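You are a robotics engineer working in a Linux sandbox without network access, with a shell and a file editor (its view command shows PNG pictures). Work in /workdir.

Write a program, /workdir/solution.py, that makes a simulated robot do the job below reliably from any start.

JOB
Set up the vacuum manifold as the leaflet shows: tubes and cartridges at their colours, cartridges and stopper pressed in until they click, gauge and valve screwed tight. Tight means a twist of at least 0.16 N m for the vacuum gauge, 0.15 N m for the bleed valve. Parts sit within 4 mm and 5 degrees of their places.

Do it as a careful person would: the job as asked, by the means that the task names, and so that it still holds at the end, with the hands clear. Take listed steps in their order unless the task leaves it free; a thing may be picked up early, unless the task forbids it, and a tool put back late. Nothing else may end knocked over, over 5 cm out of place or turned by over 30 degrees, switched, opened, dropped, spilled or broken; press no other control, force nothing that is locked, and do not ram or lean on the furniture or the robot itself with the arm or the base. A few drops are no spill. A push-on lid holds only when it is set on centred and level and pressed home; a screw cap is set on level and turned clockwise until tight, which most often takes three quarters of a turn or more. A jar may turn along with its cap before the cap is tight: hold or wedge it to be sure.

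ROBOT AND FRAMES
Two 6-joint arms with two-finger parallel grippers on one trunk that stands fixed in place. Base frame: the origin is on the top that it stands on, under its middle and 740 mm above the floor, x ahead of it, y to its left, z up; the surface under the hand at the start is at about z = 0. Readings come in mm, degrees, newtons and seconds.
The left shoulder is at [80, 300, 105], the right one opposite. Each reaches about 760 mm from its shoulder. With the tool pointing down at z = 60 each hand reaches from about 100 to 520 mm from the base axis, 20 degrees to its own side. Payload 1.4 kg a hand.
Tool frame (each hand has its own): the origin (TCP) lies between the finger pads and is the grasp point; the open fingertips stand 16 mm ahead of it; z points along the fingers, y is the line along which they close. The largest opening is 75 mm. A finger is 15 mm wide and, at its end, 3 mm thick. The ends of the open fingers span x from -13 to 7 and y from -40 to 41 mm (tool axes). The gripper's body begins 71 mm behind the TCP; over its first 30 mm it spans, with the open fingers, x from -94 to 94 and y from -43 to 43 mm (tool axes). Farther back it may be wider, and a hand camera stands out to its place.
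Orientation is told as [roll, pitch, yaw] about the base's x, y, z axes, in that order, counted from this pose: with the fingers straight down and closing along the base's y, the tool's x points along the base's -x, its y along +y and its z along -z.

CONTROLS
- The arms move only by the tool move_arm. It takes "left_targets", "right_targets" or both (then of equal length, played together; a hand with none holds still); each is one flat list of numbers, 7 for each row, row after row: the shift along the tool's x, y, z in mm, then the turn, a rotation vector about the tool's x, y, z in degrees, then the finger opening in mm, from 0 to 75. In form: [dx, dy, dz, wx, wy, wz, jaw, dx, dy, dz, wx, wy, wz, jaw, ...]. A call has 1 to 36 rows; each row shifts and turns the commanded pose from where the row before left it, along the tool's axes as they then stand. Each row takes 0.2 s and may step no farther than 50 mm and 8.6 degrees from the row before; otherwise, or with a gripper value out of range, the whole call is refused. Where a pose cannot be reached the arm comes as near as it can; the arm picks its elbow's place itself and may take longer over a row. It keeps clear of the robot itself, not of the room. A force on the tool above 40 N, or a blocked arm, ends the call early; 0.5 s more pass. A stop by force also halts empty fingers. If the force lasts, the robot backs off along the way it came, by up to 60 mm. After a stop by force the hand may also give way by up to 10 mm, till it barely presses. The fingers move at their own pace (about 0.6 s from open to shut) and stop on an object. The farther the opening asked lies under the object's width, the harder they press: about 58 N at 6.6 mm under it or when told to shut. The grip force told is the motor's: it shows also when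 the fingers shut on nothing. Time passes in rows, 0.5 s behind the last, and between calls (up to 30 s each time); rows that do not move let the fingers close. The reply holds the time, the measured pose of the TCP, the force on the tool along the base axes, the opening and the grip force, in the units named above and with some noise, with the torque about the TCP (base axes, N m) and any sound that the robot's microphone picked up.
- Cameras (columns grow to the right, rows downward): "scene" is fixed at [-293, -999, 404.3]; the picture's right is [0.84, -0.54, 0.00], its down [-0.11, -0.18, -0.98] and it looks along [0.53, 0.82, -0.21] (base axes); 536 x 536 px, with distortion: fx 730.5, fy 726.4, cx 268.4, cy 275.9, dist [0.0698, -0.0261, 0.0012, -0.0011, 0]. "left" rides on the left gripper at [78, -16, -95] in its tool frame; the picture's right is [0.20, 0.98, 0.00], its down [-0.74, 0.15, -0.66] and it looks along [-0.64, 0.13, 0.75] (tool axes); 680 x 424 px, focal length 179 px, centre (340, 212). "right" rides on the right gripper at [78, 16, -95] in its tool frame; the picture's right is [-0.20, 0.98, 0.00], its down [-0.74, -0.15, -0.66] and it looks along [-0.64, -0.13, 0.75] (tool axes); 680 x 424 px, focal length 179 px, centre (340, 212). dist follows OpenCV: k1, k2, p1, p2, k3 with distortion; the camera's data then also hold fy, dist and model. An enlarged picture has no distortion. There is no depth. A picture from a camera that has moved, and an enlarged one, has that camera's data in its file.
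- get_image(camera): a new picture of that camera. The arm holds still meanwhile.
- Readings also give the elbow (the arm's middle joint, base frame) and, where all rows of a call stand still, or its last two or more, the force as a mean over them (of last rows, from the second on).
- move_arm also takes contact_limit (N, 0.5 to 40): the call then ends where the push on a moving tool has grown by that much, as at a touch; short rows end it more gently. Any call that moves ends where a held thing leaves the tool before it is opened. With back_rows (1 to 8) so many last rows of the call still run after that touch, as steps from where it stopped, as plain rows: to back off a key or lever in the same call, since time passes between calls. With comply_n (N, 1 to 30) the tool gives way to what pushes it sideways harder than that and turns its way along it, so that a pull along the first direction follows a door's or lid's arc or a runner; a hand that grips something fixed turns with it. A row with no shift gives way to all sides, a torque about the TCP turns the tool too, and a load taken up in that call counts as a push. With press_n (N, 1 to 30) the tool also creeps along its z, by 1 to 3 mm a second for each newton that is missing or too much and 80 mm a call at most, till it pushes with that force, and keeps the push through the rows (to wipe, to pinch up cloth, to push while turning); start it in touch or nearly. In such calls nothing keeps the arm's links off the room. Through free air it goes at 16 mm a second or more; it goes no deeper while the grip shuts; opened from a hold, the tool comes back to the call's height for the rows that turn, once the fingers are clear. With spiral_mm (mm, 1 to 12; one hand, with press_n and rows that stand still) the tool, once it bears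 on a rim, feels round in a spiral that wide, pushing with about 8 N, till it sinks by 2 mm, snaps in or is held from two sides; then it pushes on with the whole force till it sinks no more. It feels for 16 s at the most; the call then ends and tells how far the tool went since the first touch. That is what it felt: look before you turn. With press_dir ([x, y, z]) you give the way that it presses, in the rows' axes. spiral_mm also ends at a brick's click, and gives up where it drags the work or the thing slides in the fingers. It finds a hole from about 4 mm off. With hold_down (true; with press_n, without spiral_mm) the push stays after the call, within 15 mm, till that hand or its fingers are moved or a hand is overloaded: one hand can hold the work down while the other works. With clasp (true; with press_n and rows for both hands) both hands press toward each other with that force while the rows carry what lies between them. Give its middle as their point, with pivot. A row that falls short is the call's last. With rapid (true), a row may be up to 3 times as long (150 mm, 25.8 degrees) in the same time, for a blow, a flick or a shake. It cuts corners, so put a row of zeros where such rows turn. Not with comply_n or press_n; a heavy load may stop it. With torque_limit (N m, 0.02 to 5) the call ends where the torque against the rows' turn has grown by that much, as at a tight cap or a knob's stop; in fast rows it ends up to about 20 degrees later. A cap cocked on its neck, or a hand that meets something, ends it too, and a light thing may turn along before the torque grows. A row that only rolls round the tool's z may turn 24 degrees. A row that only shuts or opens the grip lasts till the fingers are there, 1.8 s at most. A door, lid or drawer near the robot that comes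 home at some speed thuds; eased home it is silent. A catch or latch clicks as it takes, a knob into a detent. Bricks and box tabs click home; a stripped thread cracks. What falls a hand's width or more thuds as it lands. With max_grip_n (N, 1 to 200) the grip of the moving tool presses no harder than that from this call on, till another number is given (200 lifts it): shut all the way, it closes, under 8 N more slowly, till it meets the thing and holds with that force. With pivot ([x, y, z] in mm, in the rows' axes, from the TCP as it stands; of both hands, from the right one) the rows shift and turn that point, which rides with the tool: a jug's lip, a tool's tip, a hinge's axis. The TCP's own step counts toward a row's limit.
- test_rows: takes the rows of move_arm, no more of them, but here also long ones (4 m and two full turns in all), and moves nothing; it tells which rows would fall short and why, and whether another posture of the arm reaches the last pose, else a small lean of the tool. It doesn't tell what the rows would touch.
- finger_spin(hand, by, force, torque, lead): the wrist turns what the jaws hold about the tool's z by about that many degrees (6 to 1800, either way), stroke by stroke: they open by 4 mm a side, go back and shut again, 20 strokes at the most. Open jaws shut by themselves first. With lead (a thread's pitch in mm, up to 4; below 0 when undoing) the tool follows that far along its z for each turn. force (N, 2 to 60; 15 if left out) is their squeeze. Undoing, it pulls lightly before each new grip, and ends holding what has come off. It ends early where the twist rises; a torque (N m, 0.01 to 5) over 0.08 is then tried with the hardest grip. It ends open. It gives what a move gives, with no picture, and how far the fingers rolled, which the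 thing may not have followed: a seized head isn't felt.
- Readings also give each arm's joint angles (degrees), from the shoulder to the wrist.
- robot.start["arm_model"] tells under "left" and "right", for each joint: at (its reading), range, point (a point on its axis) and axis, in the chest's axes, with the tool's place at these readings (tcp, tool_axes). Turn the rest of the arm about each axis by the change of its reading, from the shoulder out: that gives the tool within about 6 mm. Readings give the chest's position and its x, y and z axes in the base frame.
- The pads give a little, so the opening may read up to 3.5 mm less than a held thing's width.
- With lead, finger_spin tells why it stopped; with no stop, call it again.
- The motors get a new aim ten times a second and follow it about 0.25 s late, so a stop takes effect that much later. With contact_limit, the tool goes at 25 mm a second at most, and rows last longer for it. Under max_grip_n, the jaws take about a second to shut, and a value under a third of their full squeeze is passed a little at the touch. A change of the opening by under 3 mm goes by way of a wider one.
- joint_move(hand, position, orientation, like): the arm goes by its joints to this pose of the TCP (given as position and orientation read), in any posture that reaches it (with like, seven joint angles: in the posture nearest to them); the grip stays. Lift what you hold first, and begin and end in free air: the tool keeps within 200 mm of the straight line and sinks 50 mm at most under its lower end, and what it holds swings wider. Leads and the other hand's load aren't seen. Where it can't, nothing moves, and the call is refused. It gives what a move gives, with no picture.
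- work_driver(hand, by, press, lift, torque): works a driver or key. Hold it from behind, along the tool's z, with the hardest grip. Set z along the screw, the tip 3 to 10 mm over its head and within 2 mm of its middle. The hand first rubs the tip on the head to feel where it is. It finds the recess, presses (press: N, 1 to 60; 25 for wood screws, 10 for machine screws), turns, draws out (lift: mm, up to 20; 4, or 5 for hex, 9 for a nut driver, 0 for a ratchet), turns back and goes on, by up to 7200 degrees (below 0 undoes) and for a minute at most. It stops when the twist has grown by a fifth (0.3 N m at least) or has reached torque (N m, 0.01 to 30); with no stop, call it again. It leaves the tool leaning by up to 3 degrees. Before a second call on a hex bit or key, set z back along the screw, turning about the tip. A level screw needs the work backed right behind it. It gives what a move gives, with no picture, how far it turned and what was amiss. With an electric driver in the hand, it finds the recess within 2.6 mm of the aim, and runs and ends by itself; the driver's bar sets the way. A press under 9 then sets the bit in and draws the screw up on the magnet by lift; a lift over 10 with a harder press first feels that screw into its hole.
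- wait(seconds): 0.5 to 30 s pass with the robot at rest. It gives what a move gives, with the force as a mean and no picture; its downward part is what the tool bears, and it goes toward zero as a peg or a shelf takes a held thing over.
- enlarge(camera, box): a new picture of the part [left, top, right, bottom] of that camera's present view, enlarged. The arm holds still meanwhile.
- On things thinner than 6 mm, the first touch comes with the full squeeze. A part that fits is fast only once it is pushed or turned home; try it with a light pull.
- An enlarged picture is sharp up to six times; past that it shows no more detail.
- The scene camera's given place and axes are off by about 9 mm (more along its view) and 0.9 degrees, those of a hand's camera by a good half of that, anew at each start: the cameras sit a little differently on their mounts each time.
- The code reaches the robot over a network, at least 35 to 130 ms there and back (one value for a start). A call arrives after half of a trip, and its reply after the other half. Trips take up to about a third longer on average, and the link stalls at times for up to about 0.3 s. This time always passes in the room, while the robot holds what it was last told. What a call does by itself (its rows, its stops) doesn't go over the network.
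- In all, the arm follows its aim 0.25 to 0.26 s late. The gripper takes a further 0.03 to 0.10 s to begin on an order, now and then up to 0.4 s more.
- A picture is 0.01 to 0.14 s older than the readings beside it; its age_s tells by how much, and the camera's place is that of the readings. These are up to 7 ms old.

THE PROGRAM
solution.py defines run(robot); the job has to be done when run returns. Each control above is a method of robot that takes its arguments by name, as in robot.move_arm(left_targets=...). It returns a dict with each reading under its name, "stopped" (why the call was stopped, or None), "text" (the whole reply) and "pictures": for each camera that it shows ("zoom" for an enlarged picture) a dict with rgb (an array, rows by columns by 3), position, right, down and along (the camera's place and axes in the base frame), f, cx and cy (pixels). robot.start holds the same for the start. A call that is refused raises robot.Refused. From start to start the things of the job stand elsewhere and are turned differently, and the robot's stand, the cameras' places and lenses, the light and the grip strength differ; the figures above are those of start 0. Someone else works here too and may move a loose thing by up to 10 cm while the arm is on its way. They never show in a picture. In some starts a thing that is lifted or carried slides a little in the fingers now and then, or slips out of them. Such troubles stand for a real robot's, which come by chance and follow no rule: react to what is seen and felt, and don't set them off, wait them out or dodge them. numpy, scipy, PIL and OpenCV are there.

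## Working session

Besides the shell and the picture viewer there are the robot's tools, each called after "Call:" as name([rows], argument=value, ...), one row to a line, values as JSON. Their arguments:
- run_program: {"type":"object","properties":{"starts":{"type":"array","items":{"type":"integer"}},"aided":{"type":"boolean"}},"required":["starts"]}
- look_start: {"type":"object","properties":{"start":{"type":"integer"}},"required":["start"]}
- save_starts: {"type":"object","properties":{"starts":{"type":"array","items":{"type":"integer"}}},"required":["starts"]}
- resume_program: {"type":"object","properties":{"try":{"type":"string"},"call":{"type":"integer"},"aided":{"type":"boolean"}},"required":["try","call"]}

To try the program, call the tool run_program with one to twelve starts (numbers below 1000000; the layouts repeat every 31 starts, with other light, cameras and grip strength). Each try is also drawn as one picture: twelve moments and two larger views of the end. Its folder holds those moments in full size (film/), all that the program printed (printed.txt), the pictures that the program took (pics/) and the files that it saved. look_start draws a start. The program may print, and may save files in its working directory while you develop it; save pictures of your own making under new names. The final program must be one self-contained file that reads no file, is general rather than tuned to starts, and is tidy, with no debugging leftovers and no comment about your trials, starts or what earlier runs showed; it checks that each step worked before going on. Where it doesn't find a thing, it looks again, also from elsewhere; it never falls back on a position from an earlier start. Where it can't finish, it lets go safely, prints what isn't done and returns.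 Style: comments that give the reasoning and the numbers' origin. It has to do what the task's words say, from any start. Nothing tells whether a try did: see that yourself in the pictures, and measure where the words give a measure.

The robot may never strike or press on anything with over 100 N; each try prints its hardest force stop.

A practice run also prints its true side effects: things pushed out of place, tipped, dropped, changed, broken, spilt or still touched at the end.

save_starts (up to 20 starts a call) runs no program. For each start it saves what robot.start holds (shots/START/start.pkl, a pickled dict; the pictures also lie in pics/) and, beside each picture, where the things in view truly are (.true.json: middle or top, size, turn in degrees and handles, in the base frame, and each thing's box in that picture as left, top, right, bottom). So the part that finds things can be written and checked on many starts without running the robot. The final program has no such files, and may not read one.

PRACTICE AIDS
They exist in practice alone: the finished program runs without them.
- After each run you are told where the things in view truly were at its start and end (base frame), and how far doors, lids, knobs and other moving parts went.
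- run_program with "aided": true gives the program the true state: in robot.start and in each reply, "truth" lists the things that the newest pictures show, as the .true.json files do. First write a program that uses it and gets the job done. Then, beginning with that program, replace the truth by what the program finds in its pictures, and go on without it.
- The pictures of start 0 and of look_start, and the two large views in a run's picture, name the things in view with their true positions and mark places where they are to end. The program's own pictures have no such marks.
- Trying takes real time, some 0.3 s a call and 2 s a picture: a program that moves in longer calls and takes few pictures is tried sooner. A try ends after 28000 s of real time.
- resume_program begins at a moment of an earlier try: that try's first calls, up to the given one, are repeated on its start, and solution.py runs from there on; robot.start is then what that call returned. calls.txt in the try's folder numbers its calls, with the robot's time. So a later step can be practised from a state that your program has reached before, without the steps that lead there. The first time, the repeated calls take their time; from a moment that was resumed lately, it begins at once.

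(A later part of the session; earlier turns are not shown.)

```bash
cd /workdir; cat src/h_plan.py
```

```text
# ---------------------------------------------------------------------------------------------
# Choosing grips, and places to set a thing down where no single grip serves both ends

STANDOFF = 40.0  # the fingers come and go along their own axis from so far
LIFT = 14.0  # a thing is lifted so far clear of where it rested
ANY_SPIN = np.arange(0, 360, 10)


class Grip:
    """A way to hold a thing: its pose in the tool frame.

    The fingers close on the point at; slant is the angle between them and the thing's downward
    axis, positive with its tip on the camera's side. The point lies ahead of the TCP by ahead or,
    for a thing that lies on the table, so that the fingertips pass its axis by bite.
    """

    makeshift = False  # the thing may sit anyhow in the fingers: it can only be laid down again

    def __init__(self, at, width, slant, cost, spin=0, ahead=None, bite=None, gap=4.5):
        if bite is not None:
            sine, cosine = abs(math.sin(math.radians(slant))), abs(math.cos(math.radians(slant)))
            ahead = (16 * sine + 6 * cosine - bite) / sine
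        self.point, self.lying = vec(1, 0, ahead), bite is not None
        self.pose = slide(self.point) @ turn(Y, slant + 180) @ turn(Z, spin) @ slide(-vec(*at))
        self.width, self.opening, self.slant, self.cost = width, min(75.0, width + 2 * gap), slant, cost
        self.tool, self.way = inv(self.pose), Z  # the tool as the thing has it, and along what the fingers come and go

    def at(self, pose):
        """The same grip with the thing at a measured pose."""
        grip = copy.copy(self)
        grip.pose = pose
        return grip


class Grab(Grip):
    """A makeshift hold on a thing in a tight spot, only good for taking it to an open place.

    The fingers straddle it at any angle; as they close, they turn it into line with the pads.
    """

    makeshift = True

    def __init__(self, rest, tool, centre, opening, way, endwise):
        super().__init__((0, 0, 0), 0, 0, 0, ahead=12)
        self.opening, self.way, self.tool = opening, way, inv(rest) @ tool
        axis = rest[:3, 2]
        swing = EYE if endwise else turn(Z, wrap(2 * (heading(tool[:3, 1]) + 90 - heading(axis))) / 2, centre)
        self.pose = inv(tool) @ slide(0, 0, -1) @ swing @ rest


def grips_for(kind):
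    """Steep grips cost least, since with them the camera looks down on the work."""
    def standing(z, width, slants, ahead=6, cost=0.0, spin=0):
        return [Grip((0, 0, z), width, a, cost + abs(a) / 40, spin, ahead) for a in slants]

    def lying(z, width, height):
        return [Grip((0, 0, z), width, a, 1.0, bite=min(height - 1.8, 10))
                for a in (62, 68, 75, 83, 92, 103, 115, 127, 138, -42, -50, -60, -70, -80, -92, -105, -117)]

    steep = np.arange(-30, 53, 7.5)
    if kind == "rack":
        return [Grip((0, 14, 90), 17.3, a, abs(a) / 40, spin, ahead=4, gap=8)
                for a in (-15, 0, 10, 20, 30, 40, 50) for spin in range(0, 360, 15)]
    if kind == "lid":  # across its fin or, less firmly, by the fin's ends
        return [Grip((0, 15, 31 + 2 * (a > 53)), 50.6 if spin % 180 else 13, a, abs(a) / 40 + (spin % 180 > 0), spin,
                     ahead=11 if a > 53 else 6, gap=9) for a in (*steep, 56, 58, 60) for spin in (0, 90, 180, 270)]
    if kind == "tube":
        return standing(90, 15.8, steep, 8) + lying(84, 15.8, 8)
    if kind == "cartridge":  # by its flange, or by the barrel with the fingers clear of the flange
        return standing(75, 20.8, steep, 8) + lying(38, 15.5, 8.5)
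    if kind == "stopcock":  # by the ends of its cross barrel
        return standing(33, 22, steep, 8) + lying(30, 22, 6.5)
    if kind == "stopper":
        return standing(32, 14.8, steep, 8) + lying(30, 14.8, 7.4)
    if kind == "valve":
        return standing(34, 25.8, steep) + lying(33.5, 25.8, 12.9)
    return standing(42, 42, steep) + lying(42, 42, 21) + standing(42, 42, range(128, 233, 13), 9, -3)


GRIPS = {kind: grips_for(kind) for kind in ("rack", "lid", "tube", "cartridge", "stopcock", "stopper", "valve", "gauge")}
# To turn a standing stopcock: by the ends of its cross barrel, or across its body.
TWIST_GRIPS = [Grip((0, 0, z), width, a, abs(a) / 40, spin + half, ahead=8) for z, width, spin in ((33, 22, 0), (38, 13, 90))
               for half in (0, 180) for a in (-15, 0, 10, 20, 30, 40, 50)]


class Place:
    """Where a thing rests or could rest: in a seat, so deep. It may as well be spun about its axis by any of spins."""

    def __init__(self, pose, seat=None, depth=0.0, spins=(0,), cost=0.0, final=False):
        self.pose, self.seat, self.depth, self.spins = pose, seat, depth, np.array(spins)
        self.cost, self.final = cost, final

    def poses(self):
        return self.pose @ turn(Z, self.spins)


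def resting(thing, pose, seat=None, depth=0.0, cost=0.0):
    """The place with the spins that make no difference to a grip. A stopcock rolls into line between the pads."""
    spins = {"rack": (0,), "lid": (0,), "stopcock": (0, 180)}.get(thing.kind, ANY_SPIN)
    if abs(pose[2, 2]) < 0.9:  # counted from straight above
        pose = pose @ turn(Z, heading(pose[2, :2]))
        spins = np.add.outer((0, 180), (0, -8, 8, -16, 16, -25, 25)).ravel() if abs(pose[2, 2]) < 0.3 else ANY_SPIN
    return Place(pose, seat, depth, spins, cost)


def stages(tools, depth, ways=Z):
    """The poses that the hand goes through at a place: at it, drawn back, lifted."""
    return np.stack([tools, tools @ slide(-STANDOFF * ways), slide(0, 0, depth + LIFT) @ tools,
                     tools @ slide(-STANDOFF / 2 * ways), slide(0, 0, (depth + LIFT) / 2) @ tools])


def rate(arm, thing, place, grips, careful=True):
    """Cost of each grip at a place, with each spin; infinite where the arm cannot take it."""
    tools = place.poses() @ inv(np.array([g.pose for g in grips]))[:, None]
    ways = np.broadcast_to(np.array([g.way for g in grips])[:, None], tools.shape[:2] + (3,))
    costs = np.full(tools.shape[:2], np.inf)
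    allowed = (tools[..., 2, 2] < 0.1) & np.array([[place.seat is None or not g.makeshift] for g in grips])
    if allowed.any():
        spare = margin(inverse(arm.side, stages(tools[allowed], place.depth, ways[allowed])[:3 if careful else 1])).min(0)
        costs[allowed] = np.where(spare > 3, np.maximum(16 - spare, 0) / 8, np.inf) + 4 * tools[allowed][:, 2, 1] ** 2
    for opening in {g.opening for g in grips} if careful else ():
        some = np.isfinite(costs) & (vec(*[g.opening for g in grips]) == opening)[:, None]
        costs[some] += np.where(arm.lowest(tools[some], opening) > 0.3, 0, np.inf)
        some &= np.isfinite(costs)
        if some.any():
            gaps = arm.clearance(stages(tools[some], place.depth, ways[some]).reshape(-1, 4, 4), opening,
                                 ignore=(thing,), alone=True).reshape(5, -1).min(0)
            costs[some] += np.where(gaps > 1.2, np.maximum(8 - gaps, 0) ** 2 / 12, np.inf)
    # Held at a flat angle over a hole, a thing would have the camera below the hole's rim.
    slants = vec(*[g.slant for g in grips])
    flat = np.interp(slants, (-95, -62, 55, 62, 68, 75), (14, 0, 0, 3, 8, 25))
    extra = vec(*[g.cost / 2 for g in grips]) + flat * (place.seat is not None and place.seat.kind != "tank")
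    if place.final and thing.kind in ("cartridge", "gauge", "valve"):  # the wrist gives way to a push from the side
        extra += np.clip(abs(slants) - 38, 0, 30) / 4 + 5 * (vec(*[g.lying for g in grips]) > 0)
    if place.final and thing.kind == "stopper":  # at about -45 the camera sees it end-on, which hides its tilt
        extra += 7 * (abs(slants + 45) < 10)
    if place.final and thing.kind in THREADS:  # long strokes save time
        extra += 24 / np.maximum(np.isfinite(costs).sum(1), 1) - 2
    return costs + place.cost + extra[:, None]


def rate_grabs(arm, thing, r):
    """Rates ways to get a slim thing between the fingers, each given by a column of eight numbers in -1..1.

    Returns their costs, above 25 where a limit is broken, and a function that makes the grab of a column.
    """
    rest, length, skin = resting(thing, thing.pose).pose, thing.model.length, shell(thing.model, 3)
    tools = turn(Z, 180 * r[0]) @ turn(X, 40 * r[1]) @ turn(Y, 66 * r[2]) @ TOOL_DOWN
    stations = length / 2 + (length / 2 - 3) * r[3]
    centres = put(rest, np.outer(stations, Z))
    tools[:, :3, 3] = centres - tools[:, :3, :3] @ (1, 0, 12)
    across = tools[:, :3, 1]
    down = unit(across * across[:, 2:] - Z)  # in the plane of the pads
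    zs, backs, _ = np.array(FINGER[::-1], float).T

    def bites():
        """How far the fingertips reach down past the thing's axis."""
        return ((put(tools, [(7, 0, 16), (-5, 0, 16)]) - centres[:, None]) * down[:, None]).sum(-1).max(1)

    tools = slide(down * (6.5 + 4 * r[4] - bites())[:, None]) @ tools
    for _ in range(2):  # as wide as what lies between the pads, as deep as the table allows
        x, y, z = np.moveaxis(put(inv(tools) @ rest, skin), -1, 0)
        inside = (z < 18) & (x < 9) & (x > np.interp(z, zs, backs) - 2)
        lo, hi = np.where(inside, y, 99).min(1), np.where(inside, y, -99).max(1)
        openings, aside = np.clip(2 * np.ceil((hi - lo) / 2 + 3 + 2 * r[5]), 4, 76), 3.5 * r[7] * abs(r[7])
        tools = tools @ slide(np.outer((lo + hi) / 2 + aside, Y))
        for opening in np.unique(openings):
            some = openings == opening
            rise = np.maximum(0.6 - arm.lowest(tools[some], opening), 0)
            tools[some] = slide(down[some] * (rise / down[some, 2])[:, None]) @ tools[some]
    # A fingertip that comes down on the thing's flank, by 2 mm at most, pushes it away from a wall.
    play = (openings - hi + lo) / 2 - abs(aside)
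    # A thing slides into line if both pads meet its sides; it can also be taken by its two ends.
    skew = np.degrees(np.arcsin(np.minimum(abs(across @ rest[:3, 2]), 0.999)))
    short = (7 + 6 * np.sin(np.radians(skew))) / np.cos(np.radians(skew)) - np.minimum(stations, length - stations)
    sidewise, endwise = (skew / 35) ** 2 + np.maximum(short, 0) / 3, 2 + ((90 - skew) / 10) ** 2
    costs = (np.minimum(sidewise, endwise) + np.maximum(4.5 - bites(), 0) ** 2 / 2 + 4 * across[:, 2] ** 2
             + np.maximum(4.5 - play, 0) ** 2 / 7)
    # Fingers that point along the thing could not lay it down.
    costs += np.maximum(np.degrees(np.arcsin(abs(tools[:, :3, 2] @ rest[:3, 2]) * 0.999)) - 40, 0) ** 2 / 60
    ways = unit(Z + np.clip(1 + 3 * r[6], 0, 3)[:, None] ** 2 * (down[:, None] @ tools[:, :3, :3])[:, 0])
    poses = stages(tools, 0, ways)
    spare = margin(inverse(arm.side, poses[:3])).min(0)
    costs += np.clip(12 - spare, 0, 12) / 6
    broken = np.maximum([(1.5 - spare) / 2, 2 - bites(), -2 - play, lo - hi, openings - 75], 0).sum(0)
    hopeful = (costs < 20) & (broken < 3)
    for opening in np.unique(openings[hopeful]):
        some = hopeful & (openings == opening)
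        gaps = arm.clearance(poses[:, some].reshape(-1, 4, 4), opening, ignore=(thing,), alone=True).reshape(5, -1)
        costs[some] += (np.clip(7 - gaps, 0, 8) ** 2).mean(0) / 8
        broken[some] += np.maximum(vec(-0.5, 3, 2, 0, 0)[:, None] - gaps, 0).max(0)
    costs += 25 * (broken > 0) + 2 * broken + 100 * ~hopeful
    return costs, lambda k: Grab(rest, tools[k], centres[k], openings[k], ways[k], endwise[k] < sidewise[k])


def grabs(arm, thing):
    """The best grabs, from random ones that are varied less and less: [(cost, grab)]."""
    r = arm.random.uniform(-1, 1, (8, 3000))
    for spread in (0.25, 0.15, 0.08, 0.04, 0):
        costs, make = rate_grabs(arm, thing, r)
        best = np.argsort(costs)[:20]
        if not spread or costs.min() > 125:
            return [(costs[k], make(k)) for k in best[::4] if costs[k] < 25]
        r = np.repeat(r[:, best], 20, 1)
        r += arm.random.normal(size=r.shape) * spread * vec(0.3, 1, 0.6, 1, 2, 2, 2, 2)[:, None] * (np.arange(400) % 20 > 0)
        r[1:] = np.clip(r[1:], -1, 1)


def arcs(arm, thing, pose, grips):
    """For each grip on a standing thing: its cost, and the least and the greatest angle to which it can turn it."""
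    costs = rate(arm, thing, Place(pose, thing.seat, -LIFT, np.arange(-180, 181, 5)), grips)
    back, forth = (5 * np.cumprod(np.isfinite(half), 1).sum(1) - 5 for half in (costs[:, 36::-1], costs[:, 36:]))
    return list(zip(costs[:, 36], -back, forth))


def stopovers(thing, room, holes, random):
    """Free holes, and places on the bare table with room around them."""
    places = [resting(thing, pose, seat, depth) for seat, pose, depth in holes if room.vacant(pose, thing)]
    rests = [EYE] if thing.kind in LANDMARKS else [slide(-thing.model.length / 2, 0, 0) @ thing.model.rests[0]]
    spots = np.c_[random.uniform((150, -450), (520, 850), (2500, 2)), np.zeros(2500)]
    spots[:800] = (thing.pose[:3, 3] + random.normal(size=(800, 3)) * 40) * (1, 1, 0)
    spots = spots[norm(np.maximum(abs(spots) - (60, 100, 0), 0), axis=1) > 110]  # close to the trunk the arms are cramped
    poses = slide(spots) @ turn(Z, random.uniform(0, 360, len(spots))) @ rests[0]
    points = shell(thing.model)
    points = points[put(rests[0], points)[:, 2] < 25][::2]
    world = (put(poses, points) * (1, 1, 0) + 9 * Z).reshape(-1, 3)
    gaps = room.distance(world, np.zeros(len(world)), (thing,), TRUNK + FEET, table=False).reshape(len(poses), -1).min(1)
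    roomy = np.flatnonzero(gaps > (9 if thing.kind in LANDMARKS else 22))
    # A round part may roll once it is laid down, so a hole is better for it.
    return places + [resting(thing, poses[k], cost=1.5 + max(0, 20 - gaps[k]) / 10 + 3 * (thing.kind == "tube"))
                     for k in random.permutation(roomy)[:200]]


def plan(arms, thing, goals, find_stopovers, tries=0):
    """The cheapest chain of carries to one of the goals, with so many tries to find a grab as a first one.

    Returns (cost, arm, grip, tool pose, next place).
    """
    places = [resting(thing, thing.pose, thing.seat, thing.depth)] + goals
    makeshifts = [sorted((g for _ in range(tries) for g in grabs(arm, thing)), key=lambda g: g[0])[:8] for arm in arms]
    options = [(arm, grip) for arm, found in zip(arms, makeshifts) for grip in GRIPS[thing.kind] + [g for _, g in found]]

    def rated(place, careful):
        return np.concatenate([rate(arm, thing, place, [g for a, g in options if a is arm], careful) for arm in arms])

    tables = [rated(place, True) for place in places]
    for k, (arm, grip) in enumerate(options):
        if grip.makeshift:
            tables[0][k] = 3 + next(cost for found in makeshifts for cost, grab in found if grab is grip)
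        # What went wrong is better not done the same way again.
        tables[0][k] += 2.5 * sum(arm.side == side and grip.width == tried.width and abs(grip.slant - tried.slant) < 12
                                  for side, tried in thing.tried)
    costs, checked = np.array([t.min(1) for t in tables]), set(range(len(places)))
    ends = slice(1, len(places))
    if (costs[0] + costs[ends]).min() > 6.5 and np.isfinite(costs[0]).any():
        places += find_stopovers()
        costs = np.array([*costs, *(rated(place, False).min(1) for place in places[len(costs):])])
    while True:
        # Backward from the goals: what the rest costs with each grip in hand, then from each place.
        rest, nexts = np.full(len(places), np.inf), []
        rest[ends] = 0
        for _ in range(3):
            onward = (costs + rest[:, None]).min(0)
            grip = (costs + onward).argmin(1)
            nexts.insert(0, (grip, (costs + rest[:, None]).argmin(0)[grip]))
            total = (costs + onward).min(1)
            rest = total + 3.0  # each further carry is a further chance to fail
            rest[ends] = 0
        if not np.isfinite(total[0]):
            return np.inf, None, None, None, None
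        chain = [0]
        for _, place in nexts:
            if not 0 < chain[-1] < ends.stop:
                chain.append(place[chain[-1]])
        if set(chain) <= checked:
            break
        for k in set(chain) - checked:
            costs[k] = rated(places[k], True).min(1)
            checked.add(k)
    first = nexts[0][0][0]
    arm, grip = options[first]
    tool = places[0].poses()[tables[0][first].argmin()] @ grip.tool
    say("plan", thing.name, round(total[0], 1), "hops", len(chain) - 1, arm.name, "slant", grip.slant, "w", grip.width, grip.opening, "first", round(costs[0][first], 1))  #dbg
    DEV["cost"] = total[0], costs[0][first], len(chain) - 1  #dbg
    return total[0], arm, grip, tool, places[chain[1]]
```

```bash
cd /workdir; cat src/g_find.py
```

```text
# ---------------------------------------------------------------------------------------------
# Finding things

LANDMARKS = {"lid": lid_model(), "rack": rack_model(), "stand": stand_model(), "block": block_model(),
             "tank": tank_model()}
# What the job needs besides: (kind, colour) -> model, count.
PARTS = {**{("tube", c): (tube_model(c), 1) for c in COLOURS},
         **{("cartridge", c): (cartridge_model(c), 1) for c in COLOURS},
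         ("gauge", None): (gauge_model(), 1), ("valve", None): (valve_model(), 1),
         ("stopcock", None): (stopcock_model(), 5), ("stopper", None): (stopper_model(), 1)}
# Postures from which a hand looks over the table: drawn in and high, the wrist turned to one side
# or the other so that the camera looks down. Those turned farthest toward a wall come last.
LOOKOUTS = {1: [(-17, -25, 86, 82, 58, 104), (6, -17, 76, 79, 152, -102), (41, -30, 107, 83, 141, -106),
                (30, -20, 92, 82, 54, 95), (-45, -36, 95, 82, 57, 106), (-30, -22, 92, 81, 140, -104),
                (-75, -25, 102, 80, 56, 104)],
            -1: [(-3, -10, 89, 82, 51, 80), (20, -26, 100, 82, 141, -104), (46, -29, 115, 82, 131, -108),
                 (30, -20, 92, 82, 54, 95), (-25, -22, 92, 81, 140, -104), (-56, -23, 96, 83, 56, 107)]}
TOPS = {"block": BLOCK_TOP, "stand": STAND_TOP, "lid": LID_TOP, "rack": RACK_TOP}
TILES = [(0, 0, 360, 224), (320, 0, 680, 224), (0, 200, 360, 424), (320, 200, 680, 424)]


def bounds(model, pose):
    points = np.vstack(model.pieces)
    return put(pose, corners(points.min(0), points.max(0)))


def poses_from_marks(model, shot, z=0.0):
    """Upright poses at the height z at which most of the model's row of marks meets patches of their paint."""
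    spots = np.array([spot for spot, _ in model.marks], float)
    paints = [[paint] if paint else COLOURS for _, paint in model.marks]
    patches = {}
    for paint in {p for options in paints for p in options}:
        uv, area = shot.blobs(paint, 3)
        points = shot.on_plane(uv, z + spots[0, 2])
        size = area * (put(inv(shot.cam), points)[:, 2] / shot.f) ** 2
        keep = (size < (70 if paint == "black" else 700)) & (norm(points - shot.cam[:3, 3], axis=1) < 900)
        patches[paint] = points[keep & ~shot.sample(shot.robot, uv)][:80]
    found = [np.vstack([patches[p] for p in options]) for options in paints]
    poses = []
    for i, j in itertools.permutations(range(len(spots)), 2):
        span = spots[j, 0] - spots[i, 0]
        if span > 60:
            ratio = norm(found[j] - found[i][:, None], axis=2) / span
            for a, b in np.argwhere(abs(ratio - 1) < 0.09):
                a, b = found[i][a], found[j][b]
                pose = slide((a + b) / 2) @ turn(Z, heading(b - a)) @ slide(-(spots[i] + spots[j]) / 2)
                misses = vec(*[norm(f - p, axis=1).min(initial=99) for f, p in zip(found, put(pose, spots))])
                if (misses < 9).sum() >= 4:
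                    poses.append((np.minimum(misses, 12).sum(), pose))
    distinct = []
    for _, pose in sorted(poses, key=lambda p: p[0]):
        if all(max(distance(pose, other)) > 15 for other in distinct):
            distinct.append(pose)
    return distinct[:4]


def fit_landmark(model, shot, pose, slack):
    """Fit of a large thing that may be slack mm from where it is expected."""
    scale = shot.f / norm(pose[:3, 3] - shot.cam[:3, 3])
    spread = sigmas(12, 12, 12, 2, 2, 3)
    starts = [pose]
    if slack > 3:
        towards = unit(shot.cam[:3, 3] - pose[:3, 3])
        guesses = [slide(towards * d * slack) @ pose @ turn(Z, a) for d in (0, -0.6, 0.6) for a in (0, -2.5, 2.5)]
        starts = [p for _, p in sorted((shifted(model, shot, g, slack * scale, 3) for g in guesses),
                                       key=lambda t: -t[0])[:3]]
    fit = max((refine(model, [shot], start, start, spread) for start in starts), key=lambda f: f.good)
    if model.contour and fit.count:  # a faint contour is about three times less sure than a sharp edge
        fit.information = fit.information / 9
    return fit


def rest_axes(model, pose):
    """Frame at a lying part's middle, with x along it and z up."""
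    middle, axis = put(pose, (0, 0, model.length / 2)), pose[:3, 2]
    return slide(middle) @ turn(Z, heading(axis) if abs(axis[2]) < 0.9 else 0)


def scale_at(shot, pose):
    """Pixels to the mm."""
    return shot.f / max(put(inv(shot.cam), pose[:3, 3])[2], 50)


def spun(patch, rest, place_at, count):
    """A part at rest, turned all round a patch of it; place_at tells where that is if it is at a given height."""
    spot = put(rest, patch[1])
    yaws = np.linspace(0, 360, max(1, round(count * norm(rest[:2, 2]))), endpoint=False)
    return slide(place_at(spot[2])) @ turn(Z, yaws) @ slide(-spot) @ rest


def ranged(model, first, second, pose):
    """(score, pose) after the shift along the first picture's sight line that best suits the second."""
    score, moved = shifted(model, second, pose, 12 * scale_at(second, pose), 3)
    ray, other = (unit(pose[:3, 3] - shot.cam[:3, 3]) for shot in (first, second))
    across = ray - (ray @ other) * other
    return score, slide(ray * ((moved - pose)[:3, 3] @ across) / (across @ across + 0.01)) @ pose


def fit_part(model, shot, guesses, slack, loose=1.0, seated=False):
    """Best fit among the guesses of a slim part at rest, with the share of its paints that show."""
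    tries = sorted((shifted(model, shot, g, slack * scale_at(shot, g)) + (g,) for g in guesses), key=lambda t: -t[0])
    fits = []
    for _, start, guess in tries[:3]:
        middle, eye = put(start, (0, 0, model.length / 2)), shot.cam[:3, 3]
        rise = put(guess, (0, 0, model.length / 2))[2] - middle[2]
        standing = abs(guess[2, 2]) > 0.9
        if not standing or eye[2] - middle[2] > 0.6 * norm(eye - middle):  # back to its height, along the sight line
            start = slide((eye - middle) * rise / (eye - middle)[2]) @ start
        spread = sigmas(5, 5, 0.7 * loose, 0.7, 0.7, 10) if standing else sigmas(5, 5, 0.7 * loose, 5, 0.7 * loose, 8)
        prior, axes = start, rest_axes(model, start)
        if seated:  # its hole fixes it better than one picture does
            prior, axes, spread = guess, slide(guess[:3, 3]), sigmas(0.5, 0.5, 1, 0.6, 0.6, 10)
        fit = refine(model, [shot], start, prior, spread, axes, (10, 8, 6, 4, 3, 2, 2))
        fit.paint = float(paint_score(model, shot, fit.pose))
        fits.append(fit)
    return max(fits, key=lambda f: f.good + 0.5 * f.paint)


def lever_evidence(model, shot, pose):
    """Above zero if a stopcock's lever shows where this pose has it, below if it should show and does not."""
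    spots = put(pose, LEVER)
    seen = shot.sees(spots) & ~hidden(LEVER, put(inv(pose), shot.cam[:3, 3]), model.solids[:5], -0.5)
    return (shot.sample(shot.mask("orange"), shot.project(spots)) - 0.35)[seen].sum()


def stands_out(model, shot, fit):
    """Whether a lying stopper has little black along its flanks: any dark hollow would meet half its edges."""
    spots = [(x, s * (7.5 if x < 0 else 12.5), 0) for x in (-19, -15, -11, -7, 4, 8, 12, 16) for s in (1, -1)]
    black = shot.sample(shot.mask("black"), shot.project(put(rest_axes(model, fit.pose), spots))).mean()
    return black < 2 * (fit.good - 0.47)


def convincing(fit, seated=False, expected=False):
    """Less is asked of a fit in a hole, where it had little freedom to meet edges by chance, and of one where
    the thing was known to be: there its paints may be in the shade."""
    good = fit.good + 0.12 * seated
    if expected:
        return fit.count > 30 and good > 0.55 and good + 0.5 * fit.paint > 0.8
    return fit.count > 30 and good > 0.55 and fit.paint > 0.5 - 0.3 * (good > 0.85) and good + 0.5 * fit.paint > 1.03


class Finder:
    """Keeps the room's things up to date from the hands' pictures."""

    def __init__(self, arms, room, calibration):
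        self.arms, self.room, self.calibration = arms, room, calibration
        self.overview = []  # the wide pictures that the map is made from

    # Large things

    def register(self, thing, z):
        thing.landmark = self.calibration.landmark(thing.pose, z)
        thing.pose = self.calibration.places[thing.landmark]

    def recalibrate(self, shots=()):
        """Solves anew. Whatever stands in a landmark moves along with it."""
        errors = self.calibration.solve()
        for thing in self.room.things:
            if thing.landmark is not None:
                self.relocate(thing, self.calibration.places[thing.landmark])
        for shot in shots:
            shot.cam = self.calibration.camera(shot.side, shot.q, shot.read)
        return errors

    def relocate(self, thing, pose):
        motion, thing.pose = pose @ inv(thing.pose), pose
        for other in self.room.things:
            if other.seat is thing and other.landmark is None:
                self.relocate(other, motion @ other.pose)

    def screen(self, shot, *subjects):
        """Lets all things but the subjects hide what is behind them in a picture."""
        back, middle = inv(shot.cam), vec(0, 0, 0)
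        for thing in self.room.things:
            uv = shot.project(bounds(thing.model, thing.pose))
            if thing not in subjects and (uv.max(0) > 0).all() and (uv.min(0) < shot.size).all():
                shot.screens += [planes @ inv(back @ thing.pose) for planes in thing.model.solids
                                 if (planes @ (*put(inv(back @ thing.pose), middle), 1)).max() > 2]
        return shot

    def in_view(self, arm, points):
        """The share of the points that the hand's camera has in view, past its own fingers."""
        uv, ahead = arm.pixels(points)
        screens = [hull(piece) for piece in hand_pieces(arm.width)]
        return (ahead & (uv > 0).all(1) & (uv < (680, 424)).all(1)
                & ~hidden(put(inv(arm.tool), points), arm.eye[:3, 3], screens, -1.0)).mean()

    def sight(self, arm, thing, slack):
        """Fits a large thing in a new picture. Returns the picture and the fit, or None."""
        if (arm.tool @ arm.eye)[2, 3] < thing.pose[2, 3] + TOPS.get(thing.kind, 0) + 25:  # its top is seen edge-on
            return None
        shot = self.screen(arm.zoom(bounds(thing.model, thing.pose), slack + 4), thing)
        fit = fit_landmark(thing.model, shot, thing.pose, slack)
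        self.show(thing.name, thing.model, shot, fit)  #dbg
        # Locked on to the wrong hole of a row, a fit reaches 0.5. A glimpse of one end has to fit all but fully.
        if fit.count > 0.25 * sum(map(len, thing.model.points)):
            return (shot, fit) if fit.good > (0.6 if thing.kind in ("stand", "tank") else 0.68) else None
        return (shot, fit) if fit.count > 70 and fit.good > 0.85 and slack <= 6 else None

    def acquaint(self, things, reach=700):
        """Lets each arm see the large things within its reach from two sides.

        Only things that both have seen tie the arms together; untied, they disagree by up to 4 cm.
        """
        for arm in self.arms:
            near = [t for t in things if t.landmark is not None and norm(t.pose[:3, 3] - arm_base(arm.side)) < reach]
            for thing in sorted(near, key=lambda t: norm(t.pose[:3, 3] - arm_base(arm.side))):
                def views():
                    return [put(thing.pose, inv(seen)[:3, 3]) for side, _, _, number, seen, _ in self.calibration.sightings
                            if side == arm.side and number == thing.landmark]

                before = views()
                with contextlib.suppress(Trouble):
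                    while len(views()) < 2 and len(before) < 3:
                        arm.other.stand_aside()
                        self.look_at(arm, put(thing.pose, np.vstack(thing.model.points)[::16]), 260, before)
                        before.append((arm.tool @ arm.eye)[:3, 3])
                        seen = self.sight(arm, thing, 12 if views() or thing.kind == "tank" else 45)
                        if seen:
                            self.calibration.add(seen[0], thing.landmark, seen[1])
                            say("   tie", arm.name, thing.name, seen[1].pose[:3, 3] - thing.pose[:3, 3], self.recalibrate()[-1].round(1))  #dbg
                            self.recalibrate()

    def spot_landmarks(self, arm, shots):
        """Measures the known large things in view, and seeks by their marks those that are missing or moved."""
        for kind, model in LANDMARKS.items():
            thing, seen = self.room.one(kind), None
            if thing is not None:
                if (norm(thing.pose[:2, 3] - arm.tool[:2, 3]) > 560
                        or self.in_view(arm, put(thing.pose, np.vstack(model.points)[::9])) < 0.55):
                    continue
                sightings = sum(s[0] == arm.side for s in self.calibration.sightings)
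                seen = self.sight(arm, thing, 28 if sightings < 3 else 14)
            if not seen and kind != "tank" and (thing is None or thing.seat is None):
                thing = thing or Thing(kind, model, EYE)
                seen = self.sight_by_marks(arm, thing, shots)
                if seen:
                    self.room.things += [thing] * (thing not in self.room.things)
                    self.register(thing, 0.0)
            if seen and thing.landmark is not None:
                self.calibration.add(seen[0], thing.landmark, seen[1])
                self.recalibrate(shots)

    def sight_by_marks(self, arm, thing, shots):
        """Takes a large thing to where its marks show on the table, if a closer picture bears that out."""
        before = thing.pose
        rough = [fit_landmark(thing.model, shot, pose, 10) for shot in shots for pose in poses_from_marks(thing.model, shot)]
        for fit in sorted((f for f in rough if f.good > 0.6), key=lambda f: -f.good)[:2]:
            self.relocate(thing, levelled(fit.pose, fit.pose[2, 3]))
            seen = self.sight(arm, thing, 12)
            if seen and seen[1].pose[2, 2] > 0.99 and abs(seen[1].pose[2, 3]) < 28:
                self.relocate(thing, levelled(seen[1].pose, 0))
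                return seen
        self.relocate(thing, before)
        return None

    def tank_guesses(self, shots):
        """Places where the pictures agree on a rectangle of faint edges at the height of the tank's rim."""
        step = 2.5
        grid = np.stack(np.meshgrid(np.arange(100, 620, step), np.arange(-500, 900, step), [TANK_TOP],
                                    indexing="ij"), -1)[:, :, 0]
        points = grid.reshape(-1, 3)
        total, views = np.zeros((2, len(points))), np.zeros(len(points))
        known = [put(t.pose, p) for t in self.room.things for p in t.model.pieces]
        for shot in shots:
            uv = shot.project(points)
            seen = np.flatnonzero(shot.inside(uv, 3) & (put(inv(shot.cam), points)[:, 2] > 20)
                                  & (norm(points - shot.cam[:3, 3], axis=1) < 2.4 * (shot.cam[2, 3] - TANK_TOP)))
< truncated lines 269-617 >
...lose_up(points, before, -Z, fixture) if self.missing() else None
                if shot:
                    shot.robot = self.arms[shot.side < 0].robot_mask(shot)
                    self.follow_seeds([shot], views, raised=True)

    def find_parts(self, shots, views):
        """Looks into the fixtures' holes, then at each patch that could be a missing part."""
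        for kinds, height in ((("tube",), 80), (("cartridge",), 55), (("gauge", "valve"), 30)):
            holes = [hole for kind in kinds for hole in self.holes(kind)]
            if holes:
                self.search_holes(holes[0][0], np.mean([pose[:3, 3] for _, pose, _ in holes], 0) + height * Z,
                                  [key for key in PARTS if key[0] in kinds], 100, views + (kinds[0] == "tube"))
        self.room.chart(self.overview)
        self.follow_seeds(shots, views)
        self.search_tops(views - 1)

    def find_all(self):
        """Surveys the table until everything is found, each time from more sides."""
        tiles = []
        for views in (1, 2, 3):
            tiles += self.sweep() if self.overview else self.survey()
            if self.room.one("tank") is None and self.calibration.sightings:
                self.acquaint(self.room.things)
                self.recalibrate(self.overview)
                self.room.chart(self.overview)
                self.find_tank()
                self.acquaint(self.room.of_kind("tank"), 560)
                self.recalibrate(self.overview + tiles)
            self.find_parts(tiles, views)
            self.recalibrate(self.overview)
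            self.room.chart(self.overview)
            if not self.missing() and all(self.room.one(kind) for kind in LANDMARKS):
                return
            print("missing", self.missing(), [k for k in LANDMARKS if not self.room.one(k)])  #dbg

    # Things that have been moved or dropped

    def look_again(self, thing):
        """Looks at a thing's place from up to two other sides. Returns whether it is there."""
        arm = self.nearest_arm(thing.middle)
        before, large = [(arm.tool @ arm.eye)[:3, 3]], thing.kind in LANDMARKS
        points = put(thing.pose, np.vstack(thing.model.pieces)[::3])
        for _ in range(2):
            try:
                self.look_at(arm, points, 260 if large else 190, before, -Z if thing.seat is None else unit(X - 1.5 * Z))
            except Trouble:
                break
            before.append((arm.tool @ arm.eye)[:3, 3])
            if self.check(arm, thing, 12):
                thing.fresh = True
                return True
        return False

    def look_around(self, place, before):
        """A picture of all within 140 mm of a place, from a new side."""
        arm, points = self.nearest_arm(place), place + corners((-140, -140, 0), (140, 140, 1))
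        self.look_at(arm, place + (points - place) * 0.7, 300, before)
        shot = arm.zoom(points, 0)
        shot.robot = arm.robot_mask(shot)
        before.append(shot.cam[:3, 3])
        return arm, shot

    def search_large(self, thing):
        """Finds a large thing again by its marks."""
        before, tank = [], self.room.one("tank")
        for _ in range(3):
            arm, shot = self.look_around(thing.middle * (1, 1, 0), before)
            for seat, z in ((None, 0.0), (tank, IN_TANK[thing.kind])):
                for guess in poses_from_marks(thing.model, shot, z):
                    fit = fit_landmark(thing.model, shot, guess, 10)
                    if fit.good > 0.6 and (seat is None or norm(fit.pose[:2, 3] - tank.pose[:2, 3]) < 40):
                        self.relocate(thing, levelled(fit.pose, z))
                        thing.landmark, thing.seat, thing.depth = None, seat, seat and TANK_TOP - z or 0.0
                        if self.check_large(arm, thing) or self.look_again(thing):
                            return self.room.chart(self.overview + [shot])

    def refind(self, thing, dropped):
        """Finds a thing again: at its place, around it, then anywhere."""
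        seat = thing.seat
        if seat is not None and seat.kind != "tank" and not self.look_again(seat):
            self.search_large(seat)
        if not dropped and self.look_again(thing):
            return self.acquaint([thing], 560)
        if thing.kind == "tank":
            self.room.things.remove(thing)
            self.overview = []
            self.find_all()
            self.room.things += [thing] * (self.room.one("tank") is None)
            return None
        if thing.kind in LANDMARKS:
            self.search_large(thing)
            thing.done &= thing.seat is not None
            return self.follow_rack()
        self.room.things.remove(thing)
        place, key, before = thing.middle * (1, 1, 0), (thing.kind, thing.colour), []
        place[2] = self.support(place) + 10
        for fixture, pose, _ in self.holes(thing.kind) + self.sockets(*key):
            if norm(pose[:2, 3] - thing.pose[:2, 3]) < 12:  # it may have slid into the hole under it
                self.search_holes(fixture, put(pose, (0, 0, thing.model.length - 20)), [key], 40, 2)
        for views in (1, 2):
            if key in self.missing():
                self.search_place(place, [key], views)
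            if key in self.missing():
                with contextlib.suppress(Trouble):
                    shot = self.look_around(place, before)[1]
                    self.follow_seeds([shot], views)
                    self.follow_seeds([shot], views, raised=True)
        if key in self.missing():
            self.find_all()

    # Things that are being worked with

    def check_large(self, arm, thing, slack=6.0):
        """Measures a large thing anew from where the hand is. Returns its fit, or None if it does not show there."""
        seen = self.sight(arm, thing, slack)
        if not seen:
            return None
        shot, fit = seen
        if thing.landmark is not None and norm(put(fit.pose, fit.points) - put(thing.pose, fit.points), axis=1).mean() < 5:
            self.calibration.add(shot, thing.landmark, fit)
            residual = self.recalibrate()[-1]
            say("   residual", residual.round(1))  #dbg
            if residual < 6.5:
                return fit
            self.calibration.sightings.pop()
        if fit.count > 0.25 * sum(map(len, thing.model.points)):  # it has been moved
            height = thing.pose[2, 3] if thing.landmark is None else self.calibration.heights[thing.landmark]
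            say("   anew", thing.name, fit.pose[:3, 3] - thing.pose[:3, 3])  #dbg
            self.relocate(thing, levelled(fit.pose, height))
            self.register(thing, height)
            self.calibration.add(shot, thing.landmark, fit)
            self.follow_rack()
        self.recalibrate()
        return fit

    def touched(self, thing):
        """The fixtures that a loose part lies against."""
        points = put(thing.pose, shell(thing.model, 5))
        return [t for t in self.room.things if t.kind in ("block", "stand") and thing.seat is None
                and thing.kind not in LANDMARKS and bulk_distance(points, np.zeros(len(points)), t.bulk()).min() < 5]

    def came_along(self, arm, fixture):
        """Whether a fixture has risen with the part that was lifted off it: by 9 mm, that tips it by 3 degrees or more."""
        shot = self.screen(arm.zoom(bounds(fixture.model, fixture.pose), 10), fixture)
        fit = fit_landmark(fixture.model, shot, fixture.pose, 8)
        self.show("along " + fixture.name, fixture.model, shot, fit)  #dbg
        rise = put(fit.pose @ inv(fixture.pose), arm.held.middle)[2] - arm.held.middle[2]
        say("   along", round(rise, 1), angle_between(fit.pose[:3, 2], Z).round(1))  #dbg
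        return fit.count > 60 and fit.good > 0.6 and rise > 4 and angle_between(fit.pose[:3, 2], Z) > 1.8

    def follow_rack(self):
        """The rack in the tank shows better than the tank does: if it has been moved by more than its play, so has that."""
        tank, rack = self.room.one("tank"), self.room.one("rack")
        if rack is not None and rack.done and norm(rack.pose[:2, 3] - tank.pose[:2, 3]) > 12:
            tank.pose = levelled(rack.pose, 0)
            self.register(tank, 0.0)

    def check(self, arm, thing, slack=6.0):
        """Measures a resting thing anew from where the hand is. Returns whether it is still there."""
        if thing.kind in LANDMARKS:
            return bool(self.check_large(arm, thing, slack))
        seated = thing.seat is not None and bool(self.check_large(arm, thing.seat, slack))
        shot = self.screen(arm.zoom(bounds(thing.model, thing.pose), slack + 6), thing)
        guesses, banded = [thing.pose], seated and thing.colour is not None
        shot.pale = 0.55 if thing.seat is not None and thing.colour else 1.0
        if thing.seat is None and abs(thing.pose[2, 2]) < 0.8:
            axes = rest_axes(thing.model, thing.pose)
            guesses += [axes @ turn(Z, a) @ inv(axes) @ thing.pose for a in (-7, 7)]
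        elif thing.kind == "stopcock":
            guesses += [thing.pose @ turn(Z, a) for a in (-9, 9)]
        fit = fit_part(thing.model, shot, guesses, slack, 2.0, seated)
        if thing.kind == "stopcock":
            poses = fit.pose @ turn(Z, vec(0, 180))
            evidence = [lever_evidence(thing.model, shot, pose) for pose in poses]
            say("   lever", np.round(evidence, 1), "yaw", round(heading(fit.pose[:3, 0]), 1))  #dbg
            fit.pose = poses[int(evidence[1] > evidence[0] + 1)]
            fit.paint = max(fit.paint, float(paint_score(thing.model, shot, fit.pose)))
        self.show(thing.name, thing.model, shot, fit)  #dbg
        there = convincing(fit, banded, expected=True)
        if there:
            say("   moved by", fit.pose[:3, 3] - thing.pose[:3, 3], "tilt", angle_between(fit.pose[:3, 2], thing.pose[:3, 2]).round(1))  #dbg
            thing.pose = fit.pose
        return there

    def check_grip(self, arm, shot=None):
        """Measures how the held thing sits in the fingers. Returns whether it shows there.

        Fits that agree are averaged; one that tells of a slip has to be clearly the better one.
        """
        thing, tool, point = arm.held, arm.tool, arm.choice.point
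        if arm.choice.makeshift:
            return False
        shot = shot or self.screen(arm.zoom(bounds(thing.model, tool @ arm.grip), 8), thing)
        # The pads fix it along y; it can slide along them and swing between them.
        axes, before, fits = tool @ slide(point), tool @ arm.grips[0], []
        large = thing.kind in LANDMARKS
        spread = sigmas(1.2, 0.5, 1.2, 1, 3, 4) if large else sigmas(1.2, 0.5, 1.2, 1, 0.9, 1.5)

        def change(fit):
            box = bounds(thing.model, EYE)
            return norm(put(fit.pose, box) - put(tool @ arm.grip, box), axis=1).max() * bool(arm.grips[1:])

        def worth(fit):
            """A swing shows at the tip, and hardly anywhere else."""
            return (fit.good * min(fit.count / 100, 1) + 0.35 * fit.tip * (not large) - min(0.02 * change(fit), 0.12)
                    - np.dot((0.004, 0.012), np.minimum(distance(fit.pose, before), (10, 6))))

        small_swings = (0, -1.7, 1.7, -3.5, 3.5, -5.5, 5.5)
        wide_swings = (0, -3, 3, -7, 7, -11, 11, -16, 16, -21, 21, -27, 27, -34, 34)
        for swings, slips, count in ((small_swings, (0,), 7), (wide_swings, (0, 3, -3, -7, -12), 6)):
            guesses = [axes @ turn(Y, a) @ inv(axes) @ before @ slide(0, 0, d) for a in swings for d in slips]
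            tries = sorted((shifted(thing.model, shot, g, 8) + (g,) for g in guesses), key=lambda t: -t[0])
            fits += [refine(thing.model, [shot], start, guess, spread, axes, (6, 4, 3, 2, 2))
                     for _, start, guess in [(0, tool @ arm.grip, tool @ arm.grip)] + tries[:count]]
            best = max(fits, key=worth)
            if best.good > 0.7 and (large or best.tip > 0.4):
                break
        self.show("held " + thing.name, thing.model, shot, best)  #dbg
        if best.count < 25 or best.good < 0.5:
            return False
        delta = log6(slide(-point) @ inv(tool) @ best.pose @ inv(arm.grip) @ slide(point))  #dbg
        say("   grip changed", delta[:3], np.degrees(delta[3:]), "t", round(best.tip, 2), "tip", best.pose[:3, 3] - put(tool, arm.grip[:3, 3]), "SLIP" * int(change(best) > 3))  #dbg
        seen = inv(tool) @ best.pose
        arm.grips = [seen, seen] if change(best) > 3 else arm.grips + [seen]
        arm.grip = seen @ exp6(log6(inv(seen) @ np.array(arm.grips[1:])).mean(0))
        thing.pose = tool @ arm.grip
        return True

    def take_aim(self, arm, seat, pose):
        """Measures the held part and its hole in one close picture. Returns the pose as it shows there."""
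        thing = arm.held
        under = [t for t in self.room.of_kind("stopcock")
                 if thing.kind == "cartridge" and t.seat is seat and norm(t.pose[:2, 3] - pose[:2, 3]) < 6]
        points = np.vstack([bounds(thing.model, thing.pose), put(pose, corners((-25, -25, -25 * len(under)), (25, 25, 0)))])
        shot = self.screen(arm.zoom(points, 6), thing, seat, *under)
        self.check_grip(arm, shot)
        shot.screens += [hull(put(inv(shot.cam) @ thing.pose, piece)) for piece in thing.model.pieces]
        fit = refine(seat.model, [shot], seat.pose, seat.pose, sigmas(1, 1, 0.7, 0.25, 0.25, 0.4), reaches=(6, 4, 3, 2, 2))
        if fit.good < 0.8:  # it is farther off than that fit reaches
            start = shifted(seat.model, shot, seat.pose, 7 * shot.f / norm(pose[:3, 3] - shot.cam[:3, 3]))[1]
            other = refine(seat.model, [shot], start, seat.pose, sigmas(2.5, 2.5, 1.5, 0.5, 0.5, 1))
            fit = other if other.good > fit.good + 0.04 else fit
        self.show("aim " + seat.name, seat.model, shot, fit)  #dbg
        if fit.count > 40 and fit.good < 0.45:
            raise Lost(seat, "does not show under the " + thing.name)
        seen = fit.pose @ inv(seat.pose) @ pose if fit.good > 0.6 else pose
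        say("   aim changed", seen[:3, 3] - pose[:3, 3])  #dbg
        shot.screens += [planes @ inv(seat.pose) @ shot.cam for planes in seat.model.solids]
        for stopcock in under:  # it stands a little loosely in its port
            guess = frame(stopcock.pose[:3, :3], seen[:3, 3] - SOCKET * Z)
            start = shifted(stopcock.model, shot, guess, 4, 1)[1]
            fit = refine(stopcock.model, [shot], start, guess, sigmas(0.6, 0.6, 0.4, 0.4, 0.4, 3), reaches=(4, 3, 2, 2))
            self.show("aim stopcock", stopcock.model, shot, fit)  #dbg
            say("   socket changed", put(fit.pose, SOCKET * Z) - seen[:3, 3])  #dbg
            if fit.count > 40 and fit.good < 0.4:
                raise Lost(stopcock, "does not show under the " + thing.name)
            if fit.count > 20 and fit.good > 0.55:
                seen = frame(seen[:3, :3], put(fit.pose, SOCKET * Z))
        return seen
```

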